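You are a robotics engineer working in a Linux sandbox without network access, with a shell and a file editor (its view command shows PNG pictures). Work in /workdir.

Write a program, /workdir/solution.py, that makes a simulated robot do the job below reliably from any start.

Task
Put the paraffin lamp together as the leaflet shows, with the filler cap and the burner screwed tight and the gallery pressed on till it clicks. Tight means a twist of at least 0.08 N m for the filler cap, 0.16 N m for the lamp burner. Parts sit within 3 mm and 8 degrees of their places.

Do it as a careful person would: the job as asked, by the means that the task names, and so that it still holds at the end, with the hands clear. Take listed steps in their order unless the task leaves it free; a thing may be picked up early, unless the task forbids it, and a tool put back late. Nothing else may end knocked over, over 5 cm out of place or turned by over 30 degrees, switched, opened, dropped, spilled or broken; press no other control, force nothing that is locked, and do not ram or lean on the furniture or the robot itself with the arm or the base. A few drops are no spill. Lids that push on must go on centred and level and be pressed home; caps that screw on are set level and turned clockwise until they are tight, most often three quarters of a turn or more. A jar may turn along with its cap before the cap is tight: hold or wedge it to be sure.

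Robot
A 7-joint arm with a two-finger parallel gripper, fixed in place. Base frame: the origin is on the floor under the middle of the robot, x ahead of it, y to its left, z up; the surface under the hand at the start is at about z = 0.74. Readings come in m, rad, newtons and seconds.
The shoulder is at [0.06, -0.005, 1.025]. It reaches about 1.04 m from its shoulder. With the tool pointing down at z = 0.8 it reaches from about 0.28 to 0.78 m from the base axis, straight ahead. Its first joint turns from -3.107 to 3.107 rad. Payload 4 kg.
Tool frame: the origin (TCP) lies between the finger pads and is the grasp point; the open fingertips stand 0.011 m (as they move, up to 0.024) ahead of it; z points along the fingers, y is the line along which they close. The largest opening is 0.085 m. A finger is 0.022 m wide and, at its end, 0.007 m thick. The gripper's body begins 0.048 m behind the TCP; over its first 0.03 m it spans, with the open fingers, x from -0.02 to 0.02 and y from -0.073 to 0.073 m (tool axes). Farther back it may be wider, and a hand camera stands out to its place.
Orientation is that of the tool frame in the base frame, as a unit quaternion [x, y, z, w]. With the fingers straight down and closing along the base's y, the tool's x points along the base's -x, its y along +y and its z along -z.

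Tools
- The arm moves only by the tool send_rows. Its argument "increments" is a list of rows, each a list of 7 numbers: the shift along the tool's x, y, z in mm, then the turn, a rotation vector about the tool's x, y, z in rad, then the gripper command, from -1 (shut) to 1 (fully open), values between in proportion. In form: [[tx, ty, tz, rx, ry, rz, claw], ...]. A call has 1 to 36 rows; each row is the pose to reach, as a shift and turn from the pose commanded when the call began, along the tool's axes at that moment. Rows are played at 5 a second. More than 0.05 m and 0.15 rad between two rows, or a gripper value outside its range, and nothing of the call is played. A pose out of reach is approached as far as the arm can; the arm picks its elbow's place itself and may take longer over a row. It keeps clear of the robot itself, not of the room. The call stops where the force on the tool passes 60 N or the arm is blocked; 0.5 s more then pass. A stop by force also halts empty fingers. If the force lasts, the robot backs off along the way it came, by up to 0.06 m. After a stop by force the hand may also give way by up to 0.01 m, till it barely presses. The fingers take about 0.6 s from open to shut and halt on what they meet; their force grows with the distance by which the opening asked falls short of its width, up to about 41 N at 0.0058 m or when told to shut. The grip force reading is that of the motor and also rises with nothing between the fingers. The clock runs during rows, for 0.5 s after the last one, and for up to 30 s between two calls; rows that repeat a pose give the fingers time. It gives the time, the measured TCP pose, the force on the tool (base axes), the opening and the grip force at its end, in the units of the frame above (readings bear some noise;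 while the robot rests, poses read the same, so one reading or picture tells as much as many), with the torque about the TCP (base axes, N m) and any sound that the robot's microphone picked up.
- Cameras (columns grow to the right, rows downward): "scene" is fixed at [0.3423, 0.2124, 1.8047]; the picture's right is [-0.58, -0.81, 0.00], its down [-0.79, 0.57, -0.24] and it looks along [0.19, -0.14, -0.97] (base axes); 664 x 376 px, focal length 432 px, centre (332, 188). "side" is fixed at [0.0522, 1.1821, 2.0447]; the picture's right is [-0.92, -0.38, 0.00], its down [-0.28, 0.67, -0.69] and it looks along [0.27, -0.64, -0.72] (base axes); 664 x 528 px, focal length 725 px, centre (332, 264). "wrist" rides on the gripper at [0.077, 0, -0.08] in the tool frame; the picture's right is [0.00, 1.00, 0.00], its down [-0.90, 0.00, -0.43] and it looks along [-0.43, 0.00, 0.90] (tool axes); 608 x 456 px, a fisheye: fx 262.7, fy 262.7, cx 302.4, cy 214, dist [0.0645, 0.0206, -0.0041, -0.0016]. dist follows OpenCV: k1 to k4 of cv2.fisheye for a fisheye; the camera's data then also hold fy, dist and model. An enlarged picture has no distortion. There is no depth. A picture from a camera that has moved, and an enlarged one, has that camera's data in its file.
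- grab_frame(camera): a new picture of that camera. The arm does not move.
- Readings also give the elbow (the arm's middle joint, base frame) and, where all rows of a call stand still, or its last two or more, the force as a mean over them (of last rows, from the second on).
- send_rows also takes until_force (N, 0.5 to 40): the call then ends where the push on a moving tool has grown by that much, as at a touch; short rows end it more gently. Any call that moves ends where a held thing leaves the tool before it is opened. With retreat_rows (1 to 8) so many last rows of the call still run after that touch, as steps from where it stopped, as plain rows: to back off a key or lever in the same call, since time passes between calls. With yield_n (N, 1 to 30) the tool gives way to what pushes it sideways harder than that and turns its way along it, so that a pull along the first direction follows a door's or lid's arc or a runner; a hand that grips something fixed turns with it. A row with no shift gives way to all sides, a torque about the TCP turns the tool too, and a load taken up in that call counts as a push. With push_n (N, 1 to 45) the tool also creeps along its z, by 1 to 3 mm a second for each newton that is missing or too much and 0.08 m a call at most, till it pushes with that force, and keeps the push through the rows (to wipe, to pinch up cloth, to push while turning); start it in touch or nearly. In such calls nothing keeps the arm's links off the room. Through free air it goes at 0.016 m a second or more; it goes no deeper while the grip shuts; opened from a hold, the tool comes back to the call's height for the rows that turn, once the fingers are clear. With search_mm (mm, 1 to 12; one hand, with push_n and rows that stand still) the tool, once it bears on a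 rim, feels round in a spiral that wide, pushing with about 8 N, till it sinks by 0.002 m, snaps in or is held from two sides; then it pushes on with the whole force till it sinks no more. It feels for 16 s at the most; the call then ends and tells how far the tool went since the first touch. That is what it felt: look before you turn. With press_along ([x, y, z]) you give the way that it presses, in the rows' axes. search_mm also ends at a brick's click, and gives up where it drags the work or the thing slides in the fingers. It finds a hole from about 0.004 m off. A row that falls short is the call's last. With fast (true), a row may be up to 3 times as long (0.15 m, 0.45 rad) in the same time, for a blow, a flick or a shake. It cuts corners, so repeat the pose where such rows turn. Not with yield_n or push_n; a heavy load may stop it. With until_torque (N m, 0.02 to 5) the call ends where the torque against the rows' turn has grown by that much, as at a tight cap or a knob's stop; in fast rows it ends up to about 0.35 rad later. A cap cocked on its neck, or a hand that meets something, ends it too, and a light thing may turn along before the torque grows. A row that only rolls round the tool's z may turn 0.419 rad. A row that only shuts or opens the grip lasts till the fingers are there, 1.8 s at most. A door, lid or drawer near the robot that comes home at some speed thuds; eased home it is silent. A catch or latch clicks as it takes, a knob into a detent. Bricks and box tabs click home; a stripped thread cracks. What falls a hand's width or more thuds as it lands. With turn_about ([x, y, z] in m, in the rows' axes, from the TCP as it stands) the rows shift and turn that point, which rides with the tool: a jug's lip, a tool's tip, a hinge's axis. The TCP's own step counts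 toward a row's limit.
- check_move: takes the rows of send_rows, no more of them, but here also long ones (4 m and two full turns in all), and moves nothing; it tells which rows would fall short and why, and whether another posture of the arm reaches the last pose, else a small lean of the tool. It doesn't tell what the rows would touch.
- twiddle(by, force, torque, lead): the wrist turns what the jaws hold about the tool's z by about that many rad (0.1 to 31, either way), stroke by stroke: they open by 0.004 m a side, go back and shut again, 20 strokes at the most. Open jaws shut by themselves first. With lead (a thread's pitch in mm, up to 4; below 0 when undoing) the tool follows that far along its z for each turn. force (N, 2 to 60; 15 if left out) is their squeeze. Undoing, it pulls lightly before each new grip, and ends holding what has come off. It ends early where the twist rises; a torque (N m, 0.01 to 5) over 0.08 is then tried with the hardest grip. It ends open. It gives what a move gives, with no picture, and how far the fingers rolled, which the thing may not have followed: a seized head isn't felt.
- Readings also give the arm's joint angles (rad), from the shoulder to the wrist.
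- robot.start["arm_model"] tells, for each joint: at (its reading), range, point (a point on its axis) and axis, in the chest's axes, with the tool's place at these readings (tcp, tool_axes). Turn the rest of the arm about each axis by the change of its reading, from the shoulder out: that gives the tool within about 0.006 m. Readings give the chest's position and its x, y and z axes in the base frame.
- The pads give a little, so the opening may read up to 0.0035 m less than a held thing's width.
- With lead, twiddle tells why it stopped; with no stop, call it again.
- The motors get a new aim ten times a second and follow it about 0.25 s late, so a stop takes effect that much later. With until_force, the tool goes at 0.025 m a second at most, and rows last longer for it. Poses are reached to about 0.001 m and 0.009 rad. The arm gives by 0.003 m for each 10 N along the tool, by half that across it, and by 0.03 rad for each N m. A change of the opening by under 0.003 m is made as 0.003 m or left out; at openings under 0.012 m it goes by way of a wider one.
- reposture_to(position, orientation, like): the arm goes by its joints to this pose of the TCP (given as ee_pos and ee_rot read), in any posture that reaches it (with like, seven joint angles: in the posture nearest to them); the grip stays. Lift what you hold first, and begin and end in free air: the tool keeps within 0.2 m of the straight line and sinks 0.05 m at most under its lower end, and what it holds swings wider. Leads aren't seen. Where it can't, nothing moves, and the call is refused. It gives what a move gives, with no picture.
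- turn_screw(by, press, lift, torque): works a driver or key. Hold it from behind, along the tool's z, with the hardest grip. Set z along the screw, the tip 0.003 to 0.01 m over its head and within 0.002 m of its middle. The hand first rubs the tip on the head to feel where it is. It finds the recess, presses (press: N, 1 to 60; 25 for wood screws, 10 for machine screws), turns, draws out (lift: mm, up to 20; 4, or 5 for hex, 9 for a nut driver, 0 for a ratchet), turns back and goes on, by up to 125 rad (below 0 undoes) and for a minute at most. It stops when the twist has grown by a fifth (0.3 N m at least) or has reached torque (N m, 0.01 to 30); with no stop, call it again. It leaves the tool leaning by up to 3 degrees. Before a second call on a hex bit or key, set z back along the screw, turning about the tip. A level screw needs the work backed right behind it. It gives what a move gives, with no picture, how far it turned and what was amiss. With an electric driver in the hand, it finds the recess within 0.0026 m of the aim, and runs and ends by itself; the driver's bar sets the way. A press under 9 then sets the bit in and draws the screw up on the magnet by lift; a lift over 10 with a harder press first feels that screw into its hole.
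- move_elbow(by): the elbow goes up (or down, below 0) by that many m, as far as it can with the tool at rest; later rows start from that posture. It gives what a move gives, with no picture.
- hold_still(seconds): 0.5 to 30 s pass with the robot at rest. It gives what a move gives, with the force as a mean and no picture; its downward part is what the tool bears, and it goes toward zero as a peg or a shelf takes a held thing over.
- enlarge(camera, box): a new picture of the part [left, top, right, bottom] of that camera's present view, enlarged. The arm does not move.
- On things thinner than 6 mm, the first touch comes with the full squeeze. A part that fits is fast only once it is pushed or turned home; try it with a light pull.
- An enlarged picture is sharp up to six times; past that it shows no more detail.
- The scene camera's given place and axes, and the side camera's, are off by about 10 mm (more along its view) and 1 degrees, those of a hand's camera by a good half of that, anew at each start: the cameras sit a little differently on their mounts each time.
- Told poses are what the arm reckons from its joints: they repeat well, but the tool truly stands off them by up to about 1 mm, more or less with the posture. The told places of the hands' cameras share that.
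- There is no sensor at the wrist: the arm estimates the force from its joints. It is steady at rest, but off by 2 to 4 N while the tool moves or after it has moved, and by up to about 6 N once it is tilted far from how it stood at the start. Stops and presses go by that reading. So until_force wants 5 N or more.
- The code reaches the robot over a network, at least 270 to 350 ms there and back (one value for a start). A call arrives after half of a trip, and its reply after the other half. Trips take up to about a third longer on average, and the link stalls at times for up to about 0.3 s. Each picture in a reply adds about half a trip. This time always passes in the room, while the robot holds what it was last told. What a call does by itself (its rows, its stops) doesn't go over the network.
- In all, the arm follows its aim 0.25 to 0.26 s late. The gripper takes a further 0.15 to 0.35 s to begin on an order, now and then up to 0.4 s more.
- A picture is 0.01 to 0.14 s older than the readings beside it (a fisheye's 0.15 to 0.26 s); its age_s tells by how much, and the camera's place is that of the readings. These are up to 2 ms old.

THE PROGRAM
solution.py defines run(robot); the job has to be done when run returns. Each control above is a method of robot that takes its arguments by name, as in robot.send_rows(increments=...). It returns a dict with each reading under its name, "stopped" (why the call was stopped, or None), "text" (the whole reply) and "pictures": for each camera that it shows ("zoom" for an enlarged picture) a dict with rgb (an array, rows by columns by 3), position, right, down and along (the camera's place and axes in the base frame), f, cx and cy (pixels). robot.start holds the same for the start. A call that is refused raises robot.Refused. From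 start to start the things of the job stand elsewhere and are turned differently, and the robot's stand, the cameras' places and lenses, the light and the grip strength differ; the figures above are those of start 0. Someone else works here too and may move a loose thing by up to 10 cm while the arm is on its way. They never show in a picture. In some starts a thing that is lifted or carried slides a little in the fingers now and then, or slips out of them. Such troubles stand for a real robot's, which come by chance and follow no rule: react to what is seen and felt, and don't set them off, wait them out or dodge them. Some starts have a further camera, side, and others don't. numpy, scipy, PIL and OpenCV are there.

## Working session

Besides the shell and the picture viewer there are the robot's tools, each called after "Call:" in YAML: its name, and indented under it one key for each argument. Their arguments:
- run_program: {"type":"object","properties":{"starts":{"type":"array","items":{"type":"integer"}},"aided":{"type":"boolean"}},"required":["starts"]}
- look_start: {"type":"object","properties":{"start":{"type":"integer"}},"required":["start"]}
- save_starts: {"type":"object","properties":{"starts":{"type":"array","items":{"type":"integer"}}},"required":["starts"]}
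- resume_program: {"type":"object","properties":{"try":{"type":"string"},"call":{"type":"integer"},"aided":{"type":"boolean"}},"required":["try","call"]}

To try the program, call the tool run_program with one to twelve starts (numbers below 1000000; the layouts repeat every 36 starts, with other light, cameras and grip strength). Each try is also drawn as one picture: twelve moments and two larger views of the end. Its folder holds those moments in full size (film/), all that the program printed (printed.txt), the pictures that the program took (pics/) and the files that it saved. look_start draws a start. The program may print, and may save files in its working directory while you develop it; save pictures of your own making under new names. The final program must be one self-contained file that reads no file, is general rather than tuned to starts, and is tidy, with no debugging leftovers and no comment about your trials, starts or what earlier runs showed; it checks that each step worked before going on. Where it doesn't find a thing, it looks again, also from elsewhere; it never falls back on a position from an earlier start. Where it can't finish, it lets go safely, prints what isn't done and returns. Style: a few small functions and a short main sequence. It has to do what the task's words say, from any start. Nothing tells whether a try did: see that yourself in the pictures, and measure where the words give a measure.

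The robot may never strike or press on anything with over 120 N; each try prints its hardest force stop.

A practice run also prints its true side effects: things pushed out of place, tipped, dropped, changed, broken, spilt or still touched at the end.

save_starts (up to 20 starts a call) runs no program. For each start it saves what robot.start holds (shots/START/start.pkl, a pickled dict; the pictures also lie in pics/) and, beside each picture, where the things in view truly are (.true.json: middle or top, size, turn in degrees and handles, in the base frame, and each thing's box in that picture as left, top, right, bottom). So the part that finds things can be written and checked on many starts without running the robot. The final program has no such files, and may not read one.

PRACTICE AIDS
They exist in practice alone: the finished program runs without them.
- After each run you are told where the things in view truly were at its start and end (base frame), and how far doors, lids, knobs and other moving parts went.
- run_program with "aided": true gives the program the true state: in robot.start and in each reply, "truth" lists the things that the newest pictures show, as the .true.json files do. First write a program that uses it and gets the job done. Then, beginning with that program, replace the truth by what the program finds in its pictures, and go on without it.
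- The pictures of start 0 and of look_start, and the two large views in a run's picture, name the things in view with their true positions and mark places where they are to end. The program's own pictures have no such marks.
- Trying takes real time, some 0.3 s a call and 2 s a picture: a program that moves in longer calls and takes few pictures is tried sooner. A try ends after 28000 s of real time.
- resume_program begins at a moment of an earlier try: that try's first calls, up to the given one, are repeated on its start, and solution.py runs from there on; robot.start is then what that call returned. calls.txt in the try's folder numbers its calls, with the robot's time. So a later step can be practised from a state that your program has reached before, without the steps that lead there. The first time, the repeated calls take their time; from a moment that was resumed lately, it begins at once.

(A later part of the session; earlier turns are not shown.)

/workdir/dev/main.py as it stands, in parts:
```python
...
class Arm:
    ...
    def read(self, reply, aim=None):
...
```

Call:
run_program:
  starts: [50040,50041,50042,50043,50044,50045,50046,50047,50048,50049,50050,50051]

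```text
start 50040: the program ran to its end; ended at 868 s after 412 calls; force stops 0; side effects: none; picture: runs/055_start50040/film.png
truly, at the start (base frame, m): green lamp fount middle [0.634, 0.116, 0.804], turned 79.0 degrees; wick sleeve middle [0.528, 0.292, 0.771], turned -92.0 degrees; flame spreader middle [0.608, 0.284, 0.765], turned -92.0 degrees; shade ring middle [0.542, -0.107, 0.749], turned -90.0 degrees; glass chimney middle [0.534, -0.318, 0.805], turned 160.0 degrees; white lamp shade middle [0.658, -0.201, 0.787], turned -90.0 degrees; smoke cap middle [0.688, 0.286, 0.759], turned -92.0 degrees; filler cap middle [0.407, 0.448, 0.747], turned -57.0 degrees; lamp burner middle [0.613, 0.404, 0.769], turned -92.0 degrees; chimney gallery middle [0.693, 0.401, 0.754], turned -2.0 degrees
truly, at the end (base frame, m): green lamp fount middle [0.634, 0.116, 0.804], turned 78.0 degrees; wick sleeve middle [0.633, 0.116, 0.843], turned -113.0 degrees; flame spreader middle [0.633, 0.116, 0.869], turned -109.0 degrees; shade ring middle [0.633, 0.116, 0.85], turned -49.0 degrees; glass chimney middle [0.634, 0.117, 0.927], turned -155.0 degrees; white lamp shade middle [0.634, 0.116, 0.891], turned -60.0 degrees; smoke cap middle [0.634, 0.117, 0.998], turned -106.0 degrees; filler cap middle [0.674, 0.142, 0.824], turned -98.0 degrees; lamp burner middle [0.631, 0.112, 0.842], turned 57.0 degrees; chimney gallery middle [0.634, 0.116, 0.867], turned -24.0 degrees; lamp leaflet middle [0.865, 0.128, 0.873], turned -93.0 degrees; blue lamp tray middle [0.611, 0.344, 0.752], turned -92.0 degrees; red lamp tray middle [0.6, -0.155, 0.745], turned -90.0 degrees
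The lamp is assembled.

start 50041: the program ran to its end; ended at 1463 s after 772 calls; force stops 0; side effects: none; picture: runs/055_start50041/film.png
truly, at the start (base frame, m): green lamp fount middle [0.619, -0.121, 0.804], turned -99.0 degrees; wick sleeve middle [0.52, 0.08, 0.771], turned -90.0 degrees; flame spreader middle [0.6, 0.075, 0.765], turned -90.0 degrees; shade ring middle [0.553, -0.305, 0.749], turned -93.0 degrees; glass chimney middle [0.526, -0.439, 0.809], turned -46.0 degrees; white lamp shade middle [0.664, -0.405, 0.787], turned -93.0 degrees; smoke cap middle [0.68, 0.08, 0.759], turned -90.0 degrees; filler cap middle [0.537, 0.23, 0.751], turned -122.0 degrees; lamp burner middle [0.6, 0.195, 0.769], turned -90.0 degrees; chimney gallery middle [0.68, 0.195, 0.754], turned 0.0 degrees; red lamp tray middle [0.609, -0.356, 0.745], turned -93.0 degrees
truly, at the end (base frame, m): green lamp fount middle [0.568, -0.134, 0.804], turned -136.0 degrees; wick sleeve middle [0.568, -0.133, 0.843], turned -129.0 degrees; flame spreader middle [0.568, -0.133, 0.869], turned -113.0 degrees; shade ring middle [0.567, -0.133, 0.85], turned -74.0 degrees; glass chimney middle [0.567, -0.133, 0.927], turned -17.0 degrees; white lamp shade middle [0.568, -0.133, 0.891], turned -71.0 degrees; smoke cap middle [0.567, -0.133, 0.998], turned -119.0 degrees; filler cap middle [0.52, -0.133, 0.824], turned 164.0 degrees; lamp burner middle [0.565, -0.138, 0.842], turned 55.0 degrees; chimney gallery middle [0.568, -0.134, 0.867], turned -32.0 degrees
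The lamp is assembled.

start 50042: the program ran to its end; ended at 843 s after 409 calls; force stops 0; side effects: none; picture: runs/055_start50042/film.png
truly, at the start (base frame, m): green lamp fount middle [0.56, -0.11, 0.804], turned -90.0 degrees; wick sleeve middle [0.52, 0.08, 0.771], turned -90.0 degrees; flame spreader middle [0.6, 0.075, 0.765], turned -90.0 degrees; shade ring middle [0.552, -0.318, 0.749], turned -97.0 degrees; glass chimney middle [0.493, -0.447, 0.809], turned -137.0 degrees; white lamp shade middle [0.656, -0.425, 0.787], turned -97.0 degrees; smoke cap middle [0.68, 0.08, 0.759], turned -90.0 degrees; filler cap middle [0.433, 0.271, 0.747], turned 113.0 degrees; lamp burner middle [0.6, 0.195, 0.769], turned -90.0 degrees; chimney gallery middle [0.68, 0.195, 0.754], turned 0.0 degrees; red lamp tray middle [0.604, -0.373, 0.745], turned -97.0 degrees
truly, at the end (base frame, m): green lamp fount middle [0.56, -0.111, 0.804], turned -92.0 degrees; wick sleeve middle [0.561, -0.111, 0.843], turned -114.0 degrees; flame spreader middle [0.561, -0.111, 0.869], turned -111.0 degrees; shade ring middle [0.561, -0.111, 0.85], turned -72.0 degrees; glass chimney middle [0.56, -0.111, 0.927], turned -104.0 degrees; white lamp shade middle [0.56, -0.111, 0.891], turned -67.0 degrees; smoke cap middle [0.559, -0.111, 0.998], turned -110.0 degrees; filler cap middle [0.526, -0.144, 0.824], turned 79.0 degrees; lamp burner middle [0.558, -0.115, 0.842], turned 57.0 degrees; chimney gallery middle [0.56, -0.111, 0.867], turned -28.0 degrees; blue lamp tray middle [0.6, 0.135, 0.752], turned -90.0 degrees
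The lamp is assembled.

start 50043: the program ran to its end; ended at 875 s after 413 calls; force stops 0; side effects: none; picture: runs/055_start50043/film.png
truly, at the start (base frame, m): green lamp fount middle [0.63, 0.129, 0.804], turned -89.0 degrees; wick sleeve middle [0.73, -0.08, 0.771], turned 90.0 degrees; flame spreader middle [0.65, -0.075, 0.765], turned 90.0 degrees; shade ring middle [0.708, 0.307, 0.749], turned 90.0 degrees; glass chimney middle [0.704, 0.437, 0.809], turned -45.0 degrees; white lamp shade middle [0.592, 0.401, 0.787], turned 90.0 degrees; smoke cap middle [0.57, -0.08, 0.759], turned 90.0 degrees; filler cap middle [0.767, -0.297, 0.747], turned -20.0 degrees; lamp burner middle [0.65, -0.196, 0.769], turned 90.0 degrees; chimney gallery middle [0.57, -0.195, 0.754], turned 180.0 degrees; lamp leaflet middle [0.392, 0.099, 0.873], turned 95.0 degrees; blue lamp tray middle [0.65, -0.135, 0.752], turned 90.0 degrees
truly, at the end (base frame, m): green lamp fount middle [0.631, 0.127, 0.804], turned -92.0 degrees; wick sleeve middle [0.631, 0.128, 0.843], turned 110.0 degrees; flame spreader middle [0.631, 0.127, 0.869], turned 110.0 degrees; shade ring middle [0.631, 0.127, 0.85], turned 73.0 degrees; glass chimney middle [0.631, 0.128, 0.927], turned -67.0 degrees; white lamp shade middle [0.632, 0.128, 0.891], turned 66.0 degrees; smoke cap middle [0.631, 0.127, 0.998], turned 112.0 degrees; filler cap middle [0.595, 0.095, 0.824], turned 10.0 degrees; lamp burner middle [0.628, 0.132, 0.842], turned -60.0 degrees; chimney gallery middle [0.631, 0.127, 0.867], turned -147.0 degrees; lamp leaflet middle [0.392, 0.099, 0.873], turned 95.0 degrees; blue lamp tray middle [0.65, -0.135, 0.752], turned 90.0 degrees; red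 lamp tray middle [0.65, 0.355, 0.745], turned 90.0 degrees
The lamp is assembled.

start 50044: the program ran to its end; ended at 944 s after 462 calls; force stops 0; side effects: none; picture: runs/055_start50044/film.png
truly, at the start (base frame, m): green lamp fount middle [0.684, -0.067, 0.804], turned -108.0 degrees; wick sleeve middle [0.57, 0.13, 0.771], turned -90.0 degrees; flame spreader middle [0.65, 0.125, 0.765], turned -90.0 degrees; shade ring middle [0.603, -0.274, 0.749], turned -102.0 degrees; glass chimney middle [0.542, -0.45, 0.805], turned -2.0 degrees; white lamp shade middle [0.697, -0.391, 0.787], turned -102.0 degrees; smoke cap middle [0.73, 0.13, 0.759], turned -90.0 degrees; filler cap middle [0.472, 0.291, 0.747], turned 115.0 degrees; lamp burner middle [0.65, 0.245, 0.769], turned -90.0 degrees; chimney gallery middle [0.73, 0.245, 0.754], turned 0.0 degrees; red lamp tray middle [0.65, -0.333, 0.745], turned -102.0 degrees
truly, at the end (base frame, m): green lamp fount middle [0.687, -0.071, 0.804], turned -113.0 degrees; wick sleeve middle [0.688, -0.071, 0.843], turned -118.0 degrees; flame spreader middle [0.688, -0.071, 0.869], turned -109.0 degrees; shade ring middle [0.688, -0.071, 0.85], turned -67.0 degrees; glass chimney middle [0.688, -0.07, 0.927], turned 34.0 degrees; white lamp shade middle [0.688, -0.071, 0.891], turned -77.0 degrees; smoke cap middle [0.687, -0.07, 0.998], turned -108.0 degrees; filler cap middle [0.642, -0.088, 0.824], turned 65.0 degrees; lamp burner middle [0.684, -0.075, 0.842], turned 62.0 degrees; chimney gallery middle [0.687, -0.071, 0.867], turned -25.0 degrees; lamp leaflet middle [0.921, 0.042, 0.873], turned -86.0 degrees; blue lamp tray middle [0.65, 0.185, 0.752], turned -90.0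 degrees
The lamp is assembled.

start 50045: the program ran to its end; ended at 868 s after 410 calls; force stops 0; side effects: none; picture: runs/055_start50045/film.png
truly, at the start (base frame, m): green lamp fount middle [0.685, -0.06, 0.804], turned 154.0 degrees; wick sleeve middle [0.581, 0.132, 0.771], turned -90.0 degrees; flame spreader middle [0.661, 0.128, 0.765], turned -90.0 degrees; shade ring middle [0.6, -0.28, 0.749], turned -88.0 degrees; glass chimney middle [0.597, -0.387, 0.809], turned 105.0 degrees; white lamp shade middle [0.719, -0.37, 0.787], turned -88.0 degrees; smoke cap middle [0.741, 0.133, 0.759], turned -90.0 degrees; filler cap middle [0.475, 0.299, 0.747], turned 31.0 degrees; lamp burner middle [0.661, 0.248, 0.769], turned -90.0 degrees; chimney gallery middle [0.741, 0.248, 0.754], turned 0.0 degrees; blue lamp tray middle [0.661, 0.188, 0.752], turned -90.0 degrees
truly, at the end (base frame, m): green lamp fount middle [0.683, -0.06, 0.804], turned 149.0 degrees; wick sleeve middle [0.683, -0.06, 0.843], turned -120.0 degrees; flame spreader middle [0.683, -0.06, 0.869], turned -108.0 degrees; shade ring middle [0.683, -0.06, 0.85], turned -66.0 degrees; glass chimney middle [0.684, -0.06, 0.927], turned 135.0 degrees; white lamp shade middle [0.684, -0.06, 0.891], turned -65.0 degrees; smoke cap middle [0.684, -0.06, 0.998], turned -106.0 degrees; filler cap middle [0.671, -0.014, 0.824], turned -35.0 degrees; lamp burner middle [0.68, -0.065, 0.842], turned 61.0 degrees; chimney gallery middle [0.683, -0.06, 0.867], turned -22.0 degrees; lamp leaflet middle [0.925, 0.013, 0.873], turned -87.0 degrees; blue lamp tray middle [0.66, 0.187, 0.752], turned -90.0 degrees
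The lamp is assembled.

start 50046: the program ran to its end; ended at 966 s after 464 calls; force stops 0; side effects: none; picture: runs/055_start50046/film.png
truly, at the start (base frame, m): green lamp fount middle [0.69, 0.11, 0.804], turned 90.0 degrees; wick sleeve middle [0.725, -0.109, 0.771], turned 89.0 degrees; flame spreader middle [0.645, -0.103, 0.765], turned 89.0 degrees; shade ring middle [0.708, 0.3, 0.749], turned 99.0 degrees; glass chimney middle [0.804, 0.455, 0.805], turned 77.0 degrees; white lamp shade middle [0.579, 0.375, 0.787], turned 99.0 degrees; smoke cap middle [0.565, -0.107, 0.759], turned 89.0 degrees; filler cap middle [0.851, -0.264, 0.747], turned -160.0 degrees; lamp burner middle [0.643, -0.223, 0.769], turned 89.0 degrees; chimney gallery middle [0.563, -0.222, 0.754], turned 179.0 degrees; blue lamp tray middle [0.644, -0.163, 0.752], turned 89.0 degrees
truly, at the end (base frame, m): green lamp fount middle [0.691, 0.112, 0.804], turned 81.0 degrees; wick sleeve middle [0.691, 0.112, 0.843], turned 102.0 degrees; flame spreader middle [0.692, 0.112, 0.869], turned 109.0 degrees; shade ring middle [0.691, 0.112, 0.85], turned 70.0 degrees; glass chimney middle [0.692, 0.112, 0.927], turned 56.0 degrees; white lamp shade middle [0.691, 0.112, 0.891], turned 73.0 degrees; smoke cap middle [0.692, 0.112, 0.998], turned 111.0 degrees; filler cap middle [0.73, 0.14, 0.825], turned -114.0 degrees; lamp burner middle [0.689, 0.117, 0.842], turned -71.0 degrees; chimney gallery middle [0.691, 0.112, 0.867], turned -148.0 degrees; lamp leaflet middle [0.376, 0.1, 0.873], turned 93.0 degrees; red lamp tray middle [0.643, 0.339, 0.745], turned 99.0 degrees; blue lamp tray middle [0.644, -0.163, 0.752], turned 89.0 degrees
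truly, parts that move: barrel pump handle turns from 0 (shut) to 40 (open) degrees: -0 at the start, -0 to -0 on the way, -0 at the end
The lamp is assembled.

start 50047: the program ran to its end; ended at 862 s after 410 calls; force stops 0; side effects: none; picture: runs/055_start50047/film.png
truly, at the start (base frame, m): green lamp fount middle [0.608, 0.051, 0.804], turned -109.0 degrees; wick sleeve middle [0.711, -0.135, 0.771], turned 92.0 degrees; flame spreader middle [0.631, -0.132, 0.765], turned 92.0 degrees; shade ring middle [0.703, 0.26, 0.749], turned 75.0 degrees; glass chimney middle [0.796, 0.47, 0.805], turned 58.0 degrees; white lamp shade middle [0.614, 0.38, 0.787], turned 75.0 degrees; smoke cap middle [0.552, -0.139, 0.759], turned 92.0 degrees; filler cap middle [0.846, -0.308, 0.747], turned -87.0 degrees; lamp burner middle [0.635, -0.252, 0.769], turned 92.0 degrees; chimney gallery middle [0.555, -0.254, 0.754], turned -178.0 degrees; blue lamp tray middle [0.633, -0.192, 0.752], turned 92.0 degrees; lamp leaflet middle [0.372, 0.048, 0.873], turned 92.0 degrees
truly, at the end (base frame, m): green lamp fount middle [0.608, 0.05, 0.804], turned -114.0 degrees; wick sleeve middle [0.609, 0.049, 0.843], turned 108.0 degrees; flame spreader middle [0.609, 0.05, 0.869], turned 109.0 degrees; shade ring middle [0.609, 0.049, 0.85], turned 66.0 degrees; glass chimney middle [0.609, 0.049, 0.927], turned 30.0 degrees; white lamp shade middle [0.608, 0.05, 0.891], turned 51.0 degrees; smoke cap middle [0.608, 0.049, 0.998], turned 113.0 degrees; filler cap middle [0.564, 0.032, 0.824], turned -66.0 degrees; lamp burner middle [0.606, 0.054, 0.842], turned -61.0 degrees; chimney gallery middle [0.608, 0.05, 0.867], turned -146.0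 degrees; lamp leaflet middle [0.372, 0.048, 0.873], turned 92.0 degrees; blue lamp tray middle [0.633, -0.192, 0.752], turned 92.0 degrees
The lamp is assembled.

start 50048: the program ran to its end; ended at 836 s after 410 calls; force stops 0; side effects: none; picture: runs/055_start50048/film.png
truly, at the start (base frame, m): green lamp fount middle [0.608, 0.075, 0.804], turned -138.0 degrees; wick sleeve middle [0.725, -0.136, 0.771], turned 88.0 degrees; flame spreader middle [0.645, -0.129, 0.765], turned 88.0 degrees; shade ring middle [0.716, 0.291, 0.749], turned 77.0 degrees; glass chimney middle [0.756, 0.389, 0.809], turned 55.0 degrees; white lamp shade middle [0.624, 0.408, 0.787], turned 77.0 degrees; smoke cap middle [0.565, -0.131, 0.759], turned 88.0 degrees; filler cap middle [0.709, -0.273, 0.751], turned 87.0 degrees; lamp burner middle [0.642, -0.249, 0.769], turned 88.0 degrees; chimney gallery middle [0.562, -0.246, 0.754], turned 178.0 degrees; blue lamp tray middle [0.643, -0.189, 0.752], turned 88.0 degrees; lamp leaflet middle [0.393, 0.085, 0.873], turned 90.0 degrees
truly, at the end (base frame, m): green lamp fount middle [0.607, 0.074, 0.804], turned -141.0 degrees; wick sleeve middle [0.608, 0.074, 0.843], turned 108.0 degrees; flame spreader middle [0.608, 0.074, 0.869], turned 108.0 degrees; shade ring middle [0.607, 0.074, 0.85], turned 68.0 degrees; glass chimney middle [0.609, 0.073, 0.927], turned 33.0 degrees; white lamp shade middle [0.609, 0.074, 0.891], turned 49.0 degrees; smoke cap middle [0.608, 0.073, 0.998], turned 111.0 degrees; filler cap middle [0.559, 0.079, 0.824], turned 115.0 degrees; lamp burner middle [0.605, 0.078, 0.842], turned -63.0 degrees; chimney gallery middle [0.607, 0.074, 0.867], turned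 -148.0 degrees; lamp leaflet middle [0.393, 0.085, 0.873], turned 90.0 degrees
The lamp is assembled.

start 50049: the program ran to its end; ended at 869 s after 412 calls; force stops 0; side effects: none; picture: runs/055_start50049/film.png
truly, at the start (base frame, m): green lamp fount middle [0.61, -0.06, 0.804], turned -90.0 degrees; wick sleeve middle [0.57, 0.13, 0.771], turned -90.0 degrees; flame spreader middle [0.65, 0.125, 0.765], turned -90.0 degrees; shade ring middle [0.59, -0.252, 0.749], turned -97.0 degrees; glass chimney middle [0.539, -0.467, 0.805], turned -48.0 degrees; white lamp shade middle [0.694, -0.359, 0.787], turned -97.0 degrees; smoke cap middle [0.73, 0.13, 0.759], turned -90.0 degrees; filler cap middle [0.548, 0.345, 0.747], turned 106.0 degrees; lamp burner middle [0.65, 0.245, 0.769], turned -90.0 degrees; chimney gallery middle [0.73, 0.245, 0.754], turned 0.0 degrees
truly, at the end (base frame, m): green lamp fount middle [0.611, -0.061, 0.804], turned -95.0 degrees; wick sleeve middle [0.611, -0.061, 0.843], turned -118.0 degrees; flame spreader middle [0.612, -0.061, 0.869], turned -108.0 degrees; shade ring middle [0.611, -0.061, 0.85], turned -66.0 degrees; glass chimney middle [0.611, -0.061, 0.927], turned -10.0 degrees; white lamp shade middle [0.612, -0.061, 0.891], turned -74.0 degrees; smoke cap middle [0.611, -0.061, 0.998], turned -108.0 degrees; filler cap middle [0.575, -0.092, 0.824], turned 67.0 degrees; lamp burner middle [0.609, -0.066, 0.842], turned 60.0 degrees; chimney gallery middle [0.611, -0.061, 0.867], turned -26.0 degrees; blue lamp tray middle [0.65, 0.185, 0.752], turned -90.0 degrees
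The lamp is assembled.

start 50050: the program ran to its end; ended at 870 s after 411 calls; force stops 0; side effects: none; picture: runs/055_start50050/film.png
truly, at the start (base frame, m): green lamp fount middle [0.603, 0.087, 0.804], turned -173.0 degrees; wick sleeve middle [0.73, -0.08, 0.771], turned 90.0 degrees; flame spreader middle [0.65, -0.075, 0.765], turned 90.0 degrees; shade ring middle [0.7, 0.338, 0.749], turned 80.0 degrees; glass chimney middle [0.732, 0.45, 0.809], turned 80.0 degrees; white lamp shade middle [0.602, 0.451, 0.787], turned 80.0 degrees; smoke cap middle [0.57, -0.08, 0.759], turned 90.0 degrees; filler cap middle [0.755, -0.294, 0.747], turned -31.0 degrees; lamp burner middle [0.65, -0.196, 0.769], turned 90.0 degrees; chimney gallery middle [0.57, -0.195, 0.754], turned 180.0 degrees; lamp leaflet middle [0.375, 0.094, 0.873], turned 92.0 degrees; red lamp tray middle [0.651, 0.395, 0.745], turned 80.0 degrees
truly, at the end (base frame, m): green lamp fount middle [0.6, 0.084, 0.804], turned -179.0 degrees; wick sleeve middle [0.6, 0.084, 0.843], turned 106.0 degrees; flame spreader middle [0.601, 0.084, 0.869], turned 106.0 degrees; shade ring middle [0.601, 0.083, 0.85], turned 69.0 degrees; glass chimney middle [0.601, 0.084, 0.927], turned 55.0 degrees; white lamp shade middle [0.601, 0.084, 0.891], turned 48.0 degrees; smoke cap middle [0.601, 0.084, 0.998], turned 108.0 degrees; filler cap middle [0.566, 0.117, 0.824], turned -13.0 degrees; lamp burner middle [0.598, 0.088, 0.842], turned -63.0 degrees; chimney gallery middle [0.6, 0.084, 0.867], turned -150.0 degrees; lamp leaflet middle [0.375, 0.094, 0.873], turned 92.0 degrees; blue lamp tray middle [0.65, -0.135, 0.752], turned 90.0 degrees
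The lamp is assembled.

start 50051: the program ran to its end; ended at 958 s after 463 calls; force stops 0; side effects: none; picture: runs/055_start50051/film.png
truly, at the start (base frame, m): green lamp fount middle [0.56, -0.11, 0.804], turned -90.0 degrees; wick sleeve middle [0.52, 0.08, 0.771], turned -90.0 degrees; flame spreader middle [0.6, 0.075, 0.765], turned -90.0 degrees; shade ring middle [0.542, -0.307, 0.749], turned -90.0 degrees; glass chimney middle [0.417, -0.514, 0.805], turned 21.0 degrees; white lamp shade middle [0.658, -0.401, 0.787], turned -90.0 degrees; smoke cap middle [0.68, 0.08, 0.759], turned -90.0 degrees; filler cap middle [0.421, 0.276, 0.747], turned 34.0 degrees; lamp burner middle [0.6, 0.195, 0.769], turned -90.0 degrees; chimney gallery middle [0.68, 0.195, 0.754], turned 0.0 degrees; red lamp tray middle [0.6, -0.355, 0.745], turned -90.0 degrees; blue lamp tray middle [0.6, 0.135, 0.752], turned -90.0 degrees; lamp leaflet middle [0.878, -0.055, 0.873], turned -88.0 degrees
truly, at the end (base frame, m): green lamp fount middle [0.56, -0.11, 0.804], turned -93.0 degrees; wick sleeve middle [0.56, -0.11, 0.843], turned -116.0 degrees; flame spreader middle [0.561, -0.11, 0.869], turned -111.0 degrees; shade ring middle [0.56, -0.11, 0.85], turned -73.0 degrees; glass chimney middle [0.56, -0.109, 0.927], turned 64.0 degrees; white lamp shade middle [0.561, -0.11, 0.891], turned -69.0 degrees; smoke cap middle [0.56, -0.109, 0.998], turned -110.0 degrees; filler cap middle [0.524, -0.142, 0.824], turned 0.0 degrees; lamp burner middle [0.557, -0.115, 0.842], turned 56.0 degrees; chimney gallery middle [0.56, -0.11, 0.867], turned -29.0 degrees; blue lamp tray middle [0.6, 0.135, 0.752], turned -90.0 degrees
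The lamp is assembled.
```

```bash
cd /workdir && python3 dev/extra.py '05[345]*' | cut -c1-260; cat dev/extra.py; sed -n '1,3p' runs/055_start50041/calls.txt | cut -c1-200
```

```text
053_start50016 413 twiddles 18 groups [2] enl 74 resurveys at []
053_start50017 465 twiddles 18 groups [2] enl 76 resurveys at [('172', '409.6', 'after enl', 24)]
053_start50018 466 twiddles 18 groups [2] enl 76 resurveys at [('79', '168.2', 'after enl', 9)]
053_start50019 411 twiddles 17 groups [2] enl 74 resurveys at []
053_start50020 410 twiddles 17 groups [2] enl 74 resurveys at []
053_start50021 412 twiddles 18 groups [2] enl 74 resurveys at []
053_start50022 412 twiddles 18 groups [2] enl 74 resurveys at []
053_start50023 409 twiddles 17 groups [2] enl 74 resurveys at []
053_start50024 410 twiddles 17 groups [2] enl 74 resurveys at []
053_start50025 409 twiddles 17 groups [2] enl 74 resurveys at []
053_start50026 411 twiddles 17 groups [2] enl 74 resurveys at []
053_start50027 411 twiddles 17 groups [2] enl 74 resurveys at []
054_start50028 411 twiddles 17 groups [2] enl 74 resurveys at []
054_start50029 422 twiddles 17 groups [2] enl 77 resurveys at []
054_start50030 412 twiddles 18 groups [2] enl 74 resurveys at []
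054_start50031 412 twiddles 18 groups [2] enl 74 resurveys at []
054_start50032 412 twiddles 18 groups [2] enl 74 resurveys at []
054_start50033 410 twiddles 17 groups [2] enl 74 resurveys at []
054_start50034 411 twiddles 17 groups [2] enl 74 resurveys at []
054_start50035 409 twiddles 17 groups [2] enl 74 resurveys at []
054_start50036 410 twiddles 17 groups [2] enl 74 resurveys at []
054_start50037 411 twiddles 17 groups [2] enl 74 resurveys at []
054_start50038 410 twiddles 17 groups [2] enl 74 resurveys at []
054_start50039 507 twiddles 18 groups [2] enl 99 resurveys at []
055_start50040 412 twiddles 18 groups [2] enl 74 resurveys at []
055_start50041 772 twiddles 18 groups [2] enl 108 resurveys at [('165', '303.7', 'after enl', 30), ('221', '405.4', 'after enl', 33), ('285', '515.5', 'after enl', 38), ('614', '1197.5', 'after enl', 91), ('699', '1349.5', 'after enl', 100)]
055_start50042 409 twiddles 17 groups [2] enl 74 resurveys at []
055_start50043 413 twiddles 18 groups [2] enl 74 resurveys at []
055_start50044 462 twiddles 17 groups [2] enl 76 resurveys at [('257', '602.0', 'after enl', 39)]
055_start50045 410 twiddles 17 groups [2] enl 74 resurveys at []
055_start50046 464 twiddles 17 groups [2] enl 76 resurveys at [('170', '383.3', 'after enl', 24)]
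055_start50047 410 twiddles 17 groups [2] enl 74 resurveys at []
055_start50048 410 twiddles 17 groups [2] enl 74 resurveys at []
055_start50049 412 twiddles 18 groups [2] enl 74 resurveys at []
055_start50050 411 twiddles 17 groups [2] enl 74 resurveys at []
055_start50051 463 twiddles 17 groups [2] enl 76 resurveys at [('79', '162.9', 'after enl', 9)]
import sys,glob,os
for run in sorted(sum([glob.glob('/workdir/runs/'+a) for a in sys.argv[1:]],[])):
    L=[l.split() for l in open(run+'/calls.txt')]
    names=[l[3] for l in L]
    g=[i for i,n in enumerate(names) if n=='grab_frame']
    starts=[i for k,i in enumerate(g) if k and i-g[k-1]>8]
    tw=[i for i,n in enumerate(names) if n=='twiddle']
    groups=[1+sum(1 for a,b in zip(tw,tw[1:]) if b-a>8)] 
    en=[i for i,n in enumerate(names) if n=='enlarge']
    print(os.path.basename(run),len(L),'twiddles',len(tw),'groups',groups,'enl',len(en),'resurveys at',[(L[i][0],L[i][1],'after enl',sum(e<i for e in en)) for i in starts])
1 1.3 s send_rows
2 8.9 s reposture_to
3 10.3 s send_rows
```

View /workdir/runs/055_start50041/film.png

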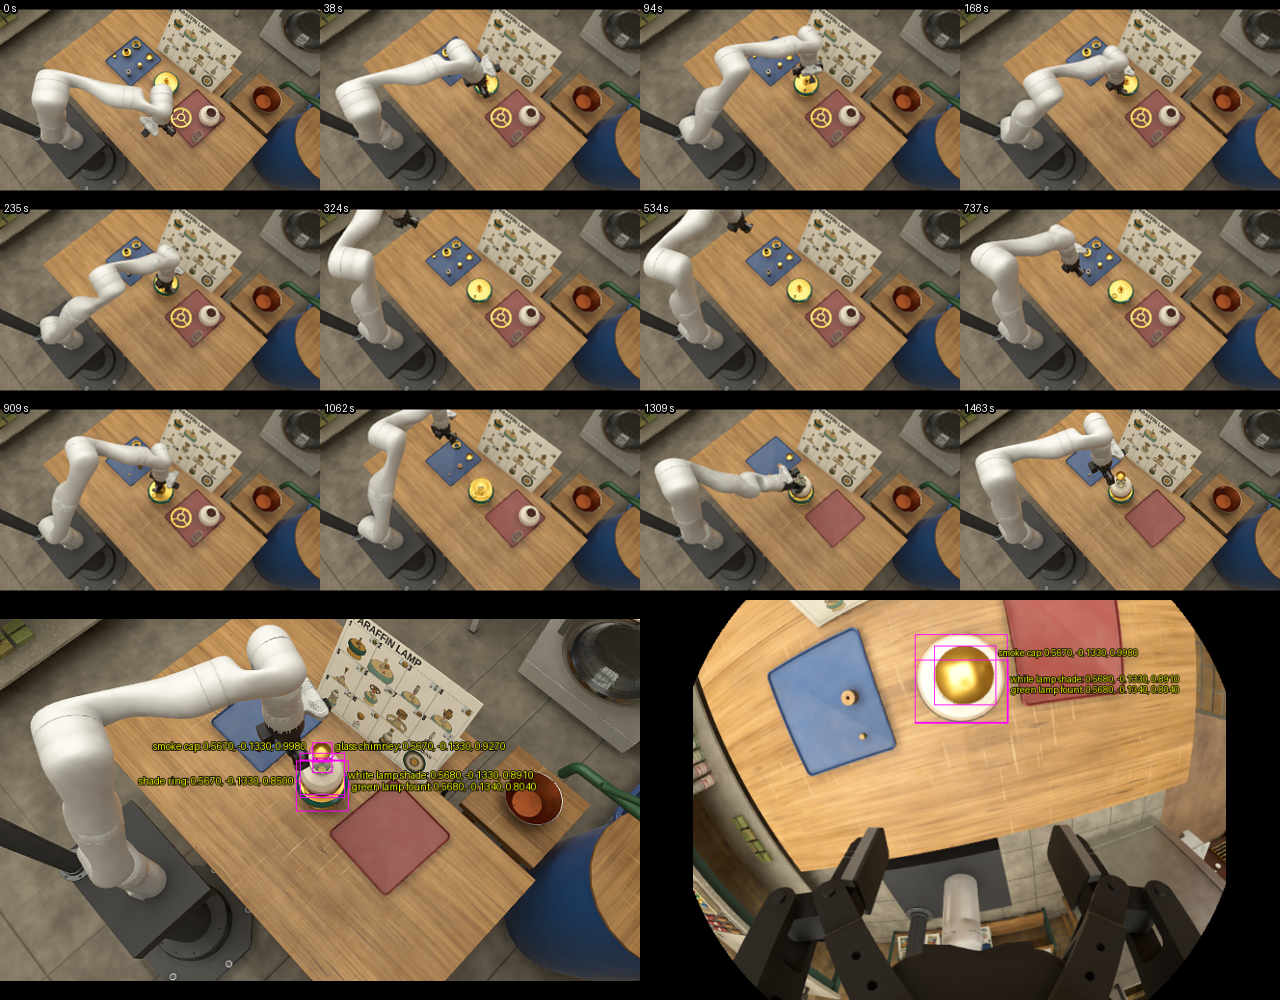

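```bash
cd /workdir && cp dev/main.py solution.py && python3 - <<'E'
from PIL import Image, ImageDraw
import glob
fs=sorted(glob.glob('runs/055_start50041/pics/*zoom.png'))
W=Image.new('RGB',(8*200,5*200))
for i,f in enumerate(fs[7:47]):
    im=Image.open(f).convert('RGB')
    im.thumbnail((200,200)); ImageDraw.Draw(im).text((2,2),f'{i+8} c{f[-12:-9]}',fill='white'); W.paste(im,(i%8*200,i//8*200))
W.save('v/z50041.png')
E
sed -n '80,166p' runs/055_start50041/calls.txt | awk '{printf "%s:%s:%s ", $1,$2,substr($4,1,5)}'
```

```text
80:160.3:send_ 81:164.0:send_ 82:166.2:send_ 83:167.6:hold_ 84:167.9:enlar 85:169.5:hold_ 86:169.9:enlar 87:172.0:send_ 88:177.4:send_ 89:179.9:send_ 90:181.2:hold_ 91:181.6:enlar 92:183.1:send_ 93:184.3:send_ 94:185.8:send_ 95:187.1:hold_ 96:187.5:enlar 97:189.0:hold_ 98:189.4:enlar 99:191.3:send_ 100:196.7:send_ 101:199.5:send_ 102:200.9:hold_ 103:201.2:enlar 104:203.5:send_ 105:204.7:send_ 106:206.6:send_ 107:207.9:hold_ 108:208.3:enlar 109:209.9:hold_ 110:210.2:enlar 111:212.2:send_ 112:217.1:send_ 113:218.4:hold_ 114:218.8:enlar 115:220.5:send_ 116:221.8:send_ 117:224.8:send_ 118:226.1:hold_ 119:226.5:enlar 120:228.1:hold_ 121:228.4:enlar 122:230.6:send_ 123:234.7:send_ 124:236.0:hold_ 125:236.4:enlar 126:237.9:send_ 127:239.1:send_ 128:241.6:send_ 129:243.0:hold_ 130:243.3:enlar 131:244.9:hold_ 132:245.3:enlar 133:247.1:send_ 134:251.1:send_ 135:252.4:hold_ 136:252.8:enlar 137:254.3:send_ 138:255.6:send_ 139:258.1:send_ 140:259.4:hold_ 141:259.7:enlar 142:261.3:hold_ 143:261.7:enlar 144:263.7:send_ 145:269.0:send_ 146:270.4:hold_ 147:270.7:enlar 148:272.9:send_ 149:276.5:send_ 150:282.9:send_ 151:285.4:send_ 152:286.7:hold_ 153:287.1:enlar 154:288.7:send_ 155:289.8:send_ 156:291.6:send_ 157:292.9:send_ 158:294.0:send_ 159:295.3:hold_ 160:295.7:enlar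 161:296.9:send_ 162:298.9:send_ 163:302.1:send_ 164:303.4:hold_ 165:303.7:grab_ 166:305.9:send_ 
```

Call:
run_program:
  starts: [50041]
  aided: true

```text
start 50041: the program ran to its end; ended at 959 s after 476 calls; force stops 0; side effects: none; picture: runs/056_start50041/film.png
truly, at the start (base frame, m): green lamp fount middle [0.619, -0.121, 0.804], turned -99.0 degrees; wick sleeve middle [0.52, 0.08, 0.771], turned -90.0 degrees; flame spreader middle [0.6, 0.075, 0.765], turned -90.0 degrees; shade ring middle [0.553, -0.305, 0.749], turned -93.0 degrees; glass chimney middle [0.526, -0.439, 0.809], turned -46.0 degrees; white lamp shade middle [0.664, -0.405, 0.787], turned -93.0 degrees; smoke cap middle [0.68, 0.08, 0.759], turned -90.0 degrees; filler cap middle [0.537, 0.23, 0.751], turned -122.0 degrees; lamp burner middle [0.6, 0.195, 0.769], turned -90.0 degrees; chimney gallery middle [0.68, 0.195, 0.754], turned 0.0 degrees; red lamp tray middle [0.609, -0.356, 0.745], turned -93.0 degrees
truly, at the end (base frame, m): green lamp fount middle [0.622, -0.124, 0.804], turned -104.0 degrees; wick sleeve middle [0.622, -0.125, 0.843], turned -125.0 degrees; flame spreader middle [0.622, -0.125, 0.869], turned -111.0 degrees; shade ring middle [0.622, -0.125, 0.85], turned -72.0 degrees; glass chimney middle [0.623, -0.125, 0.927], turned -15.0 degrees; white lamp shade middle [0.623, -0.125, 0.891], turned -72.0 degrees; smoke cap middle [0.623, -0.124, 0.998], turned -116.0 degrees; filler cap middle [0.581, -0.149, 0.824], turned -153.0 degrees; lamp burner middle [0.619, -0.129, 0.842], turned 57.0 degrees; chimney gallery middle [0.622, -0.124, 0.867], turned -29.0 degrees; lamp leaflet middle [0.864, -0.108, 0.873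], turned -87.0 degrees; blue lamp tray middle [0.6, 0.135, 0.752], turned -90.0 degrees; red lamp tray middle [0.609, -0.356, 0.745], turned -93.0 degrees
The lamp is assembled.
```

```bash
cd /workdir && cp dev/final11.py solution.py && grep -v '   move\|   jaws\|spot\|^cal' runs/056_start50041/log.txt | head -45 | cut -c1-200
```

```text
trim [  -3.27   -5.11    0.03   -1.86    1.53   -9.74  619.49 -120.77  739.68] res 0.36 | true [0.619, -0.121, 0.804] foot 0.74 yaw -99.0 tilt 0
  neck [-38.65 -28.51   0.  ] 0.86
== filler cap 108.9 28.97
  over [536.44 230.02 742.39] 0.96 | true [0.537, 0.23, 0.751] foot 0.744 yaw -122.0 tilt 0
  pose -0.2 0.0 gap 24.38
  hover [536.32 230.02 743.58] 0.77
  last [536.16 229.74 743.58] 0.71 y 0.06 | true [0.537, 0.23, 0.751] foot 0.744 yaw -122.0 tilt 0
  hold top [-2.23  0.25 18.88] d [-0.58 -1.89  2.46] tilt [-1.87 -0.82  0.02] 0.59 w 22.6 | true [0.531, -0.143, 0.889] foot 0.881 yaw -147.0 tilt 0
  lamp [-0.27 -0.33  0.  ] 0.99 | true [0.619, -0.121, 0.804] foot 0.74 yaw -99.0 tilt 0
  neck [-38.9  -28.39   0.  ] 0.85
  LOWER [0.31 0.12 2.01] True
  hold top [-1.13  0.15 16.7 ] d [ 1.1  -0.09 -2.18] tilt [-1.23  1.03  0.04] 0.73 w 23.0 | true [0.582, -0.149, 0.832] foot 0.824 yaw -148.0 tilt 0
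  BLOCKED
  hold top [-1.11  0.09 16.64] d [ 0.02 -0.06 -0.06] tilt [ 0.05 -0.22 -0.  ] 0.84 w 22.6 | true [0.529, -0.145, 0.887] foot 0.879 yaw -148.0 tilt 1
  lamp [ 0.42 -0.05  0.  ] 0.99 | true [0.62, -0.121, 0.804] foot 0.74 yaw -98.0 tilt 0
  neck [-38.66 -28.71   0.  ] 0.86
  LOWER [ 0.29 -0.63  0.65] True
  hold top [-1.    0.12 16.44] d [ 0.12  0.02 -0.2 ] tilt [-0.95  0.07  0.05] 0.8 w 22.6 | true [0.581, -0.15, 0.828] foot 0.821 yaw -148.0 tilt 0
  sits [ 0.25 -0.5   0.24] top [-0.06 -0.48  0.23] tilt 1.21 0.89 | true [0.581, -0.15, 0.828] foot 0.821 yaw -148.0 tilt 0 | true [0.62, -0.122, 0.804] foot 0.74 yaw -98.0 tilt 0
  TWIDDLE 1.4 yaw -0.7 err [ 0.59  0.33 -0.27] None
  TWIDDLE 2.79 yaw -0.69 err [-1.01  0.23 -0.77] None
  TWIDDLE 4.19 yaw -0.7 err [-0.31  0.13 -0.87] None
  TWIDDLE 5.58 yaw -0.7 err [ 0.29  0.33 -2.47] None
  TWIDDLE 6.98 yaw -0.7 err [-0.01  0.03 -2.47] None
  TWIDDLE 8.38 yaw -0.7 err [-0.21  0.03 -3.87] None
  TWIDDLE 9.77 yaw -0.7 err [ 0.39  0.13 -3.47] None
  TWIDDLE 11.17 yaw -0.7 err [-0.21  0.03 -4.97] None
  TWIDDLE 12.21 yaw -0.68 err [ 0.39  0.53 -4.27] the twist at the wrist rose to the torque asked for
  tighten 0.44 err [ 0.19  0.43 -7.37] [0.01, 0.2, 0.39] [-1.3, 2.2, 7.4] 
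  sits [-0.52 -0.71 -0.03] top [-0.67 -0.9  -0.03] tilt 0.92 0.83 | true [0.581, -0.151, 0.824] foot 0.817 yaw -151.0 tilt 0 | true [0.621, -0.124, 0.804] foot 0.74 yaw -102.0 tilt 0
== wick sleeve 326.4 31.47
  over [520.26  79.84 744.34] 0.98 | true [0.52, 0.08, 0.771] foot 0.744 yaw -90.0 tilt 0
  pose 0.0 0.0 gap 57.14
  hover [520.22  80.08 744.04] 0.92
  last [520.57  79.87 744.04] 0.91 y 0.28 | true [0.52, 0.08, 0.771] foot 0.744 yaw -90.0 tilt 0
  hold top [0.08 0.11 1.11] d [-0.24 -0.19  0.24] tilt [0.55 0.26 0.  ] 0.9 w 21.8 | true [0.569, -0.11, 0.908] foot 0.881 yaw -135.0 tilt 0
  lamp [ 0.88 -3.09  0.  ] 0.83 | true [0.621, -0.124, 0.804] foot 0.74 yaw -102.0 tilt 0
  LOWER [ 0.68 -0.01  0.21] False
  hold top [0.15 0.08 1.16] d [ 0.07 -0.02  0.05] tilt [ 0.12 -0.02  0.  ] 0.87 w 21.5 | true [0.621, -0.125, 0.843] foot 0.816 yaw -134.0 tilt 0
  sits [ 0.52 -0.04  0.25] top [ 0.31 -0.04  0.25] tilt 0.21 0.88 | true [0.621, -0.125, 0.843] foot 0.816 yaw -124.0 tilt 0 | true [0.621, -0.124, 0.804] foot 0.74 yaw -102.0 tilt 0
== lamp burner 375.4 32.68
  over [599.88 189.71 743.71] 0.92 | true [0.6, 0.195, 0.769] foot 0.744 yaw -90.0 tilt 0
  pose 0.0 0.0 gap 48.41
  hover [599.84 189.8  743.75] 0.83
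  last [599.83 189.92 743.75] 0.84 y 0.5 | true [0.6, 0.195, 0.769] foot 0.744 yaw -90.0 tilt 0
```

View /workdir/v/z50041.png

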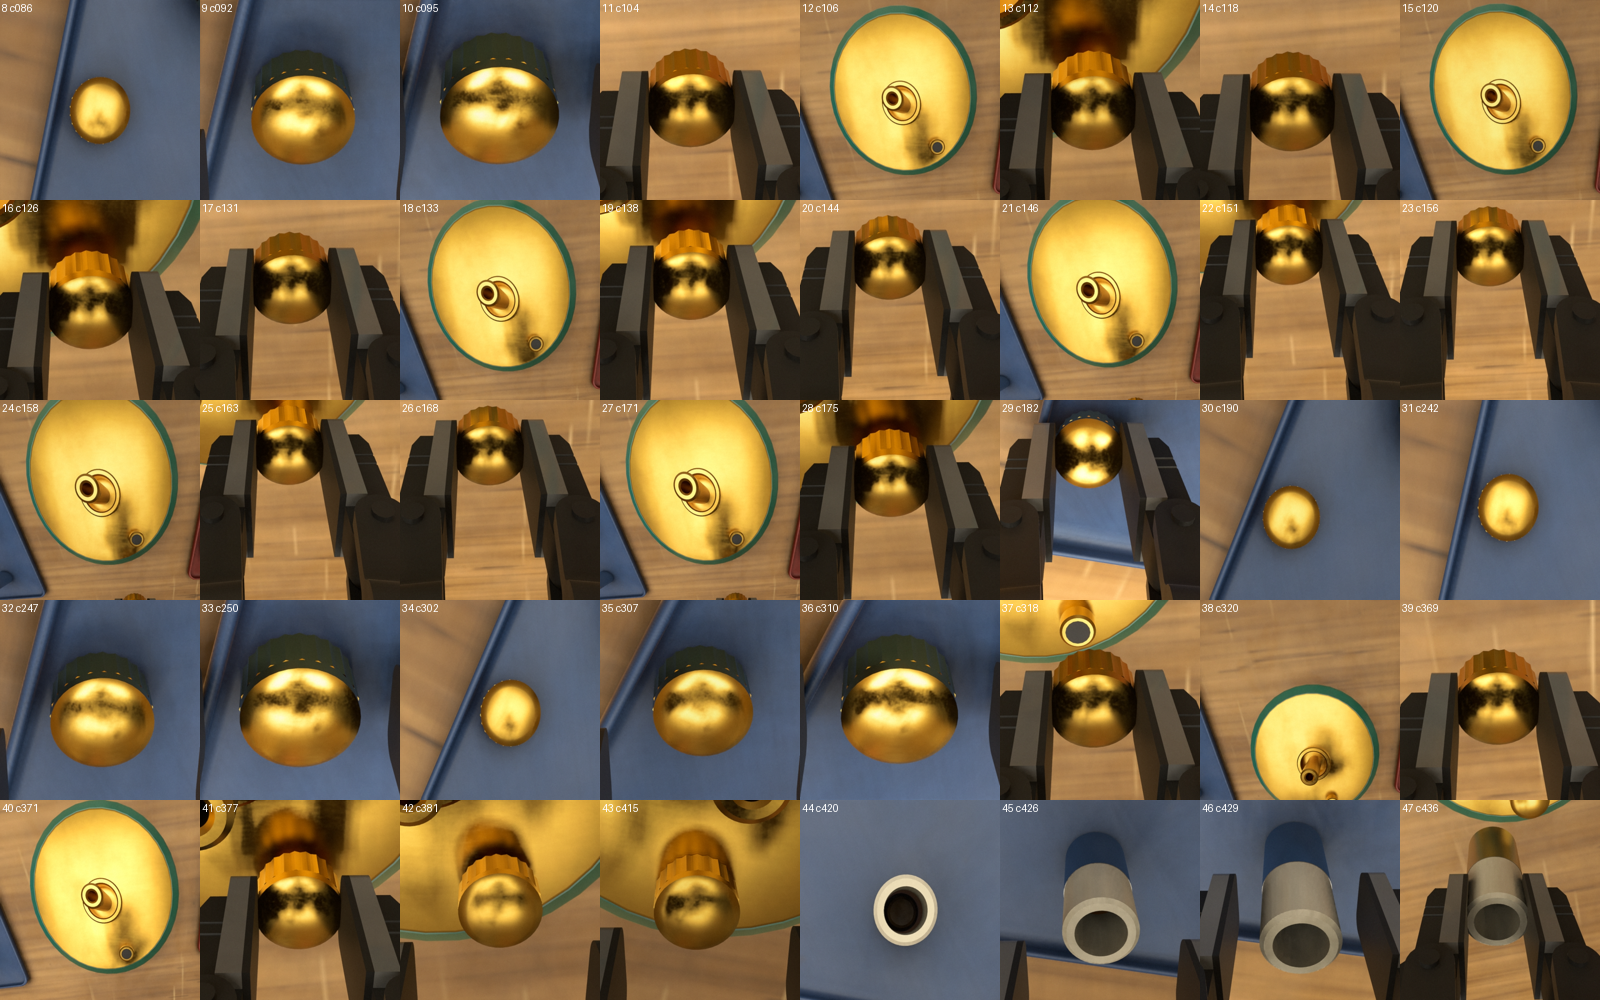

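```bash
cd /workdir && grep -v '   move\|   jaws\|spot\|^cal\|TWIDDLE' runs/056_start50041/log.txt | grep -n 'LOST\|NOGRASP\|BLOCKED\|UNSEATED\|PUTBACK\|==\|RELOC' ; cat runs/055_start50041/pics/104_zoom.json | tr -d ' \n' | cut -c1-600; echo; cat > dev/h41.py <<'E'
import sys,glob,json,os,types,numpy as np,cv2
os.makedirs('/tmp/ct',exist_ok=True); root='/workdir/'; os.chdir('/tmp/ct')
M=types.ModuleType('M'); sys.modules['M']=M; exec(compile(open(root+'dev/main.py').read(),'m','exec'),M.__dict__)
def load(run,n,kind='zoom'):
    j=json.load(open(f'{root}runs/{run}/pics/{n:03d}_{kind}.json')); j['rgb']=cv2.imread(f'{root}runs/{run}/pics/{n:03d}_{kind}.png')[...,::-1].copy()
    R=np.array([j['right'],j['down'],j['along']]).T@M.LENS_AXES
    u,_,v=np.linalg.svd(R); R=u@v
    return j,np.array(j['position'])-R@M.LENS,R
if __name__=='__main__':
  for n in [95,104,106,112,118,120,126,131,133,138,144,146,151,156,158,163,168,171,175,182,190,242,247,250,302,307,310,318,320]:
    j,p,R=load('055_start50041',n)
    print(n,p*1e3,'yaw %.2f lean %.2f'%(np.arctan2(R[0,1],-R[1,1]),np.arctan2(R[2,0],-R[2,2])),'f %.0f'%j['f'])
E
python3 dev/h41.py
```

```text
3:== filler cap 108.9 28.97
13:  BLOCKED
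22:== wick sleeve 326.4 31.47
32:== lamp burner 375.4 32.68
44:== flame spreader 548.9 34.16
54:== shade ring 596.1 35.34
64:== chimney gallery 644.2 37.06
77:== glass chimney 706.5 38.78
87:== white lamp shade 751.8 40.52
97:== smoke cap 813.8 42.04
101:  NOGRASP [-2.2  -1.47 36.12] 57.3
{"position":[0.6081,-0.1496,0.9937],"right":[-0.0761,-0.9971,0.0033],"down":[-0.9017,0.0702,0.4267],"along":[-0.4258,0.0295,-0.9044],"f":1402.7,"cx":212.0,"cy":57.8,"age_s":0.241}

95 [536.16 228.77 773.84] yaw 0.25 lean 0.00 f 1853
104 [ 531.76 -144.04  913.26] yaw -0.08 lean 0.01 f 1403
106 [ 531.76 -144.04  913.26] yaw -0.08 lean 0.01 f 514
112 [ 581.49 -148.34  857.11] yaw -0.08 lean 0.02 f 1410
118 [ 529.38 -144.68  912.63] yaw -0.09 lean 0.01 f 1416
120 [ 529.28 -144.57  912.53] yaw -0.09 lean 0.01 f 514
126 [ 581.42 -148.78  855.76] yaw -0.08 lean 0.01 f 1398
131 [ 530.22 -144.74  899.93] yaw -0.08 lean -0.00 f 1287
133 [ 530.22 -144.74  899.93] yaw -0.08 lean -0.00 f 474
138 [ 583.77 -147.36  854.6 ] yaw -0.08 lean -0.04 f 1264
144 [ 530.06 -143.    892.19] yaw -0.08 lean -0.03 f 1178
146 [ 530.06 -143.01  892.19] yaw -0.08 lean -0.03 f 443
151 [ 581.47 -148.51  852.89] yaw -0.08 lean -0.04 f 1112
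156 [ 529.92 -142.77  886.63] yaw -0.08 lean -0.06 f 1117
158 [ 529.92 -142.77  886.63] yaw -0.08 lean -0.06 f 420
163 [ 581.05 -146.44  855.35] yaw -0.08 lean -0.06 f 1110
168 [ 528.93 -143.92  885.08] yaw -0.08 lean -0.05 f 1110
171 [ 528.93 -143.91  884.99] yaw -0.08 lean -0.05 f 416
175 [ 580.7  -149.14  849.74] yaw -0.08 lean -0.04 f 1234
182 [537.92 231.29 777.63] yaw 0.24 lean -0.04 f 1120
190 [468.53 194.97 920.02] yaw 0.45 lean 0.00 f 1640
242 [458.51 214.13 920.06] yaw 0.26 lean 0.00 f 1727
247 [533.11 230.13 795.26] yaw 0.26 lean 0.00 f 1885
250 [532.59 230.4  773.61] yaw 0.26 lean 0.00 f 1880
302 [464.01 201.26 920.21] yaw 0.47 lean 0.00 f 1722
307 [533.1  230.34 799.42] yaw 0.47 lean 0.00 f 1864
310 [533.68 229.81 773.87] yaw 0.47 lean 0.00 f 1831
318 [ 529.19 -143.42  911.48] yaw -0.08 lean 0.01 f 1409
320 [ 529.19 -143.42  911.38] yaw -0.08 lean 0.01 f 510
```

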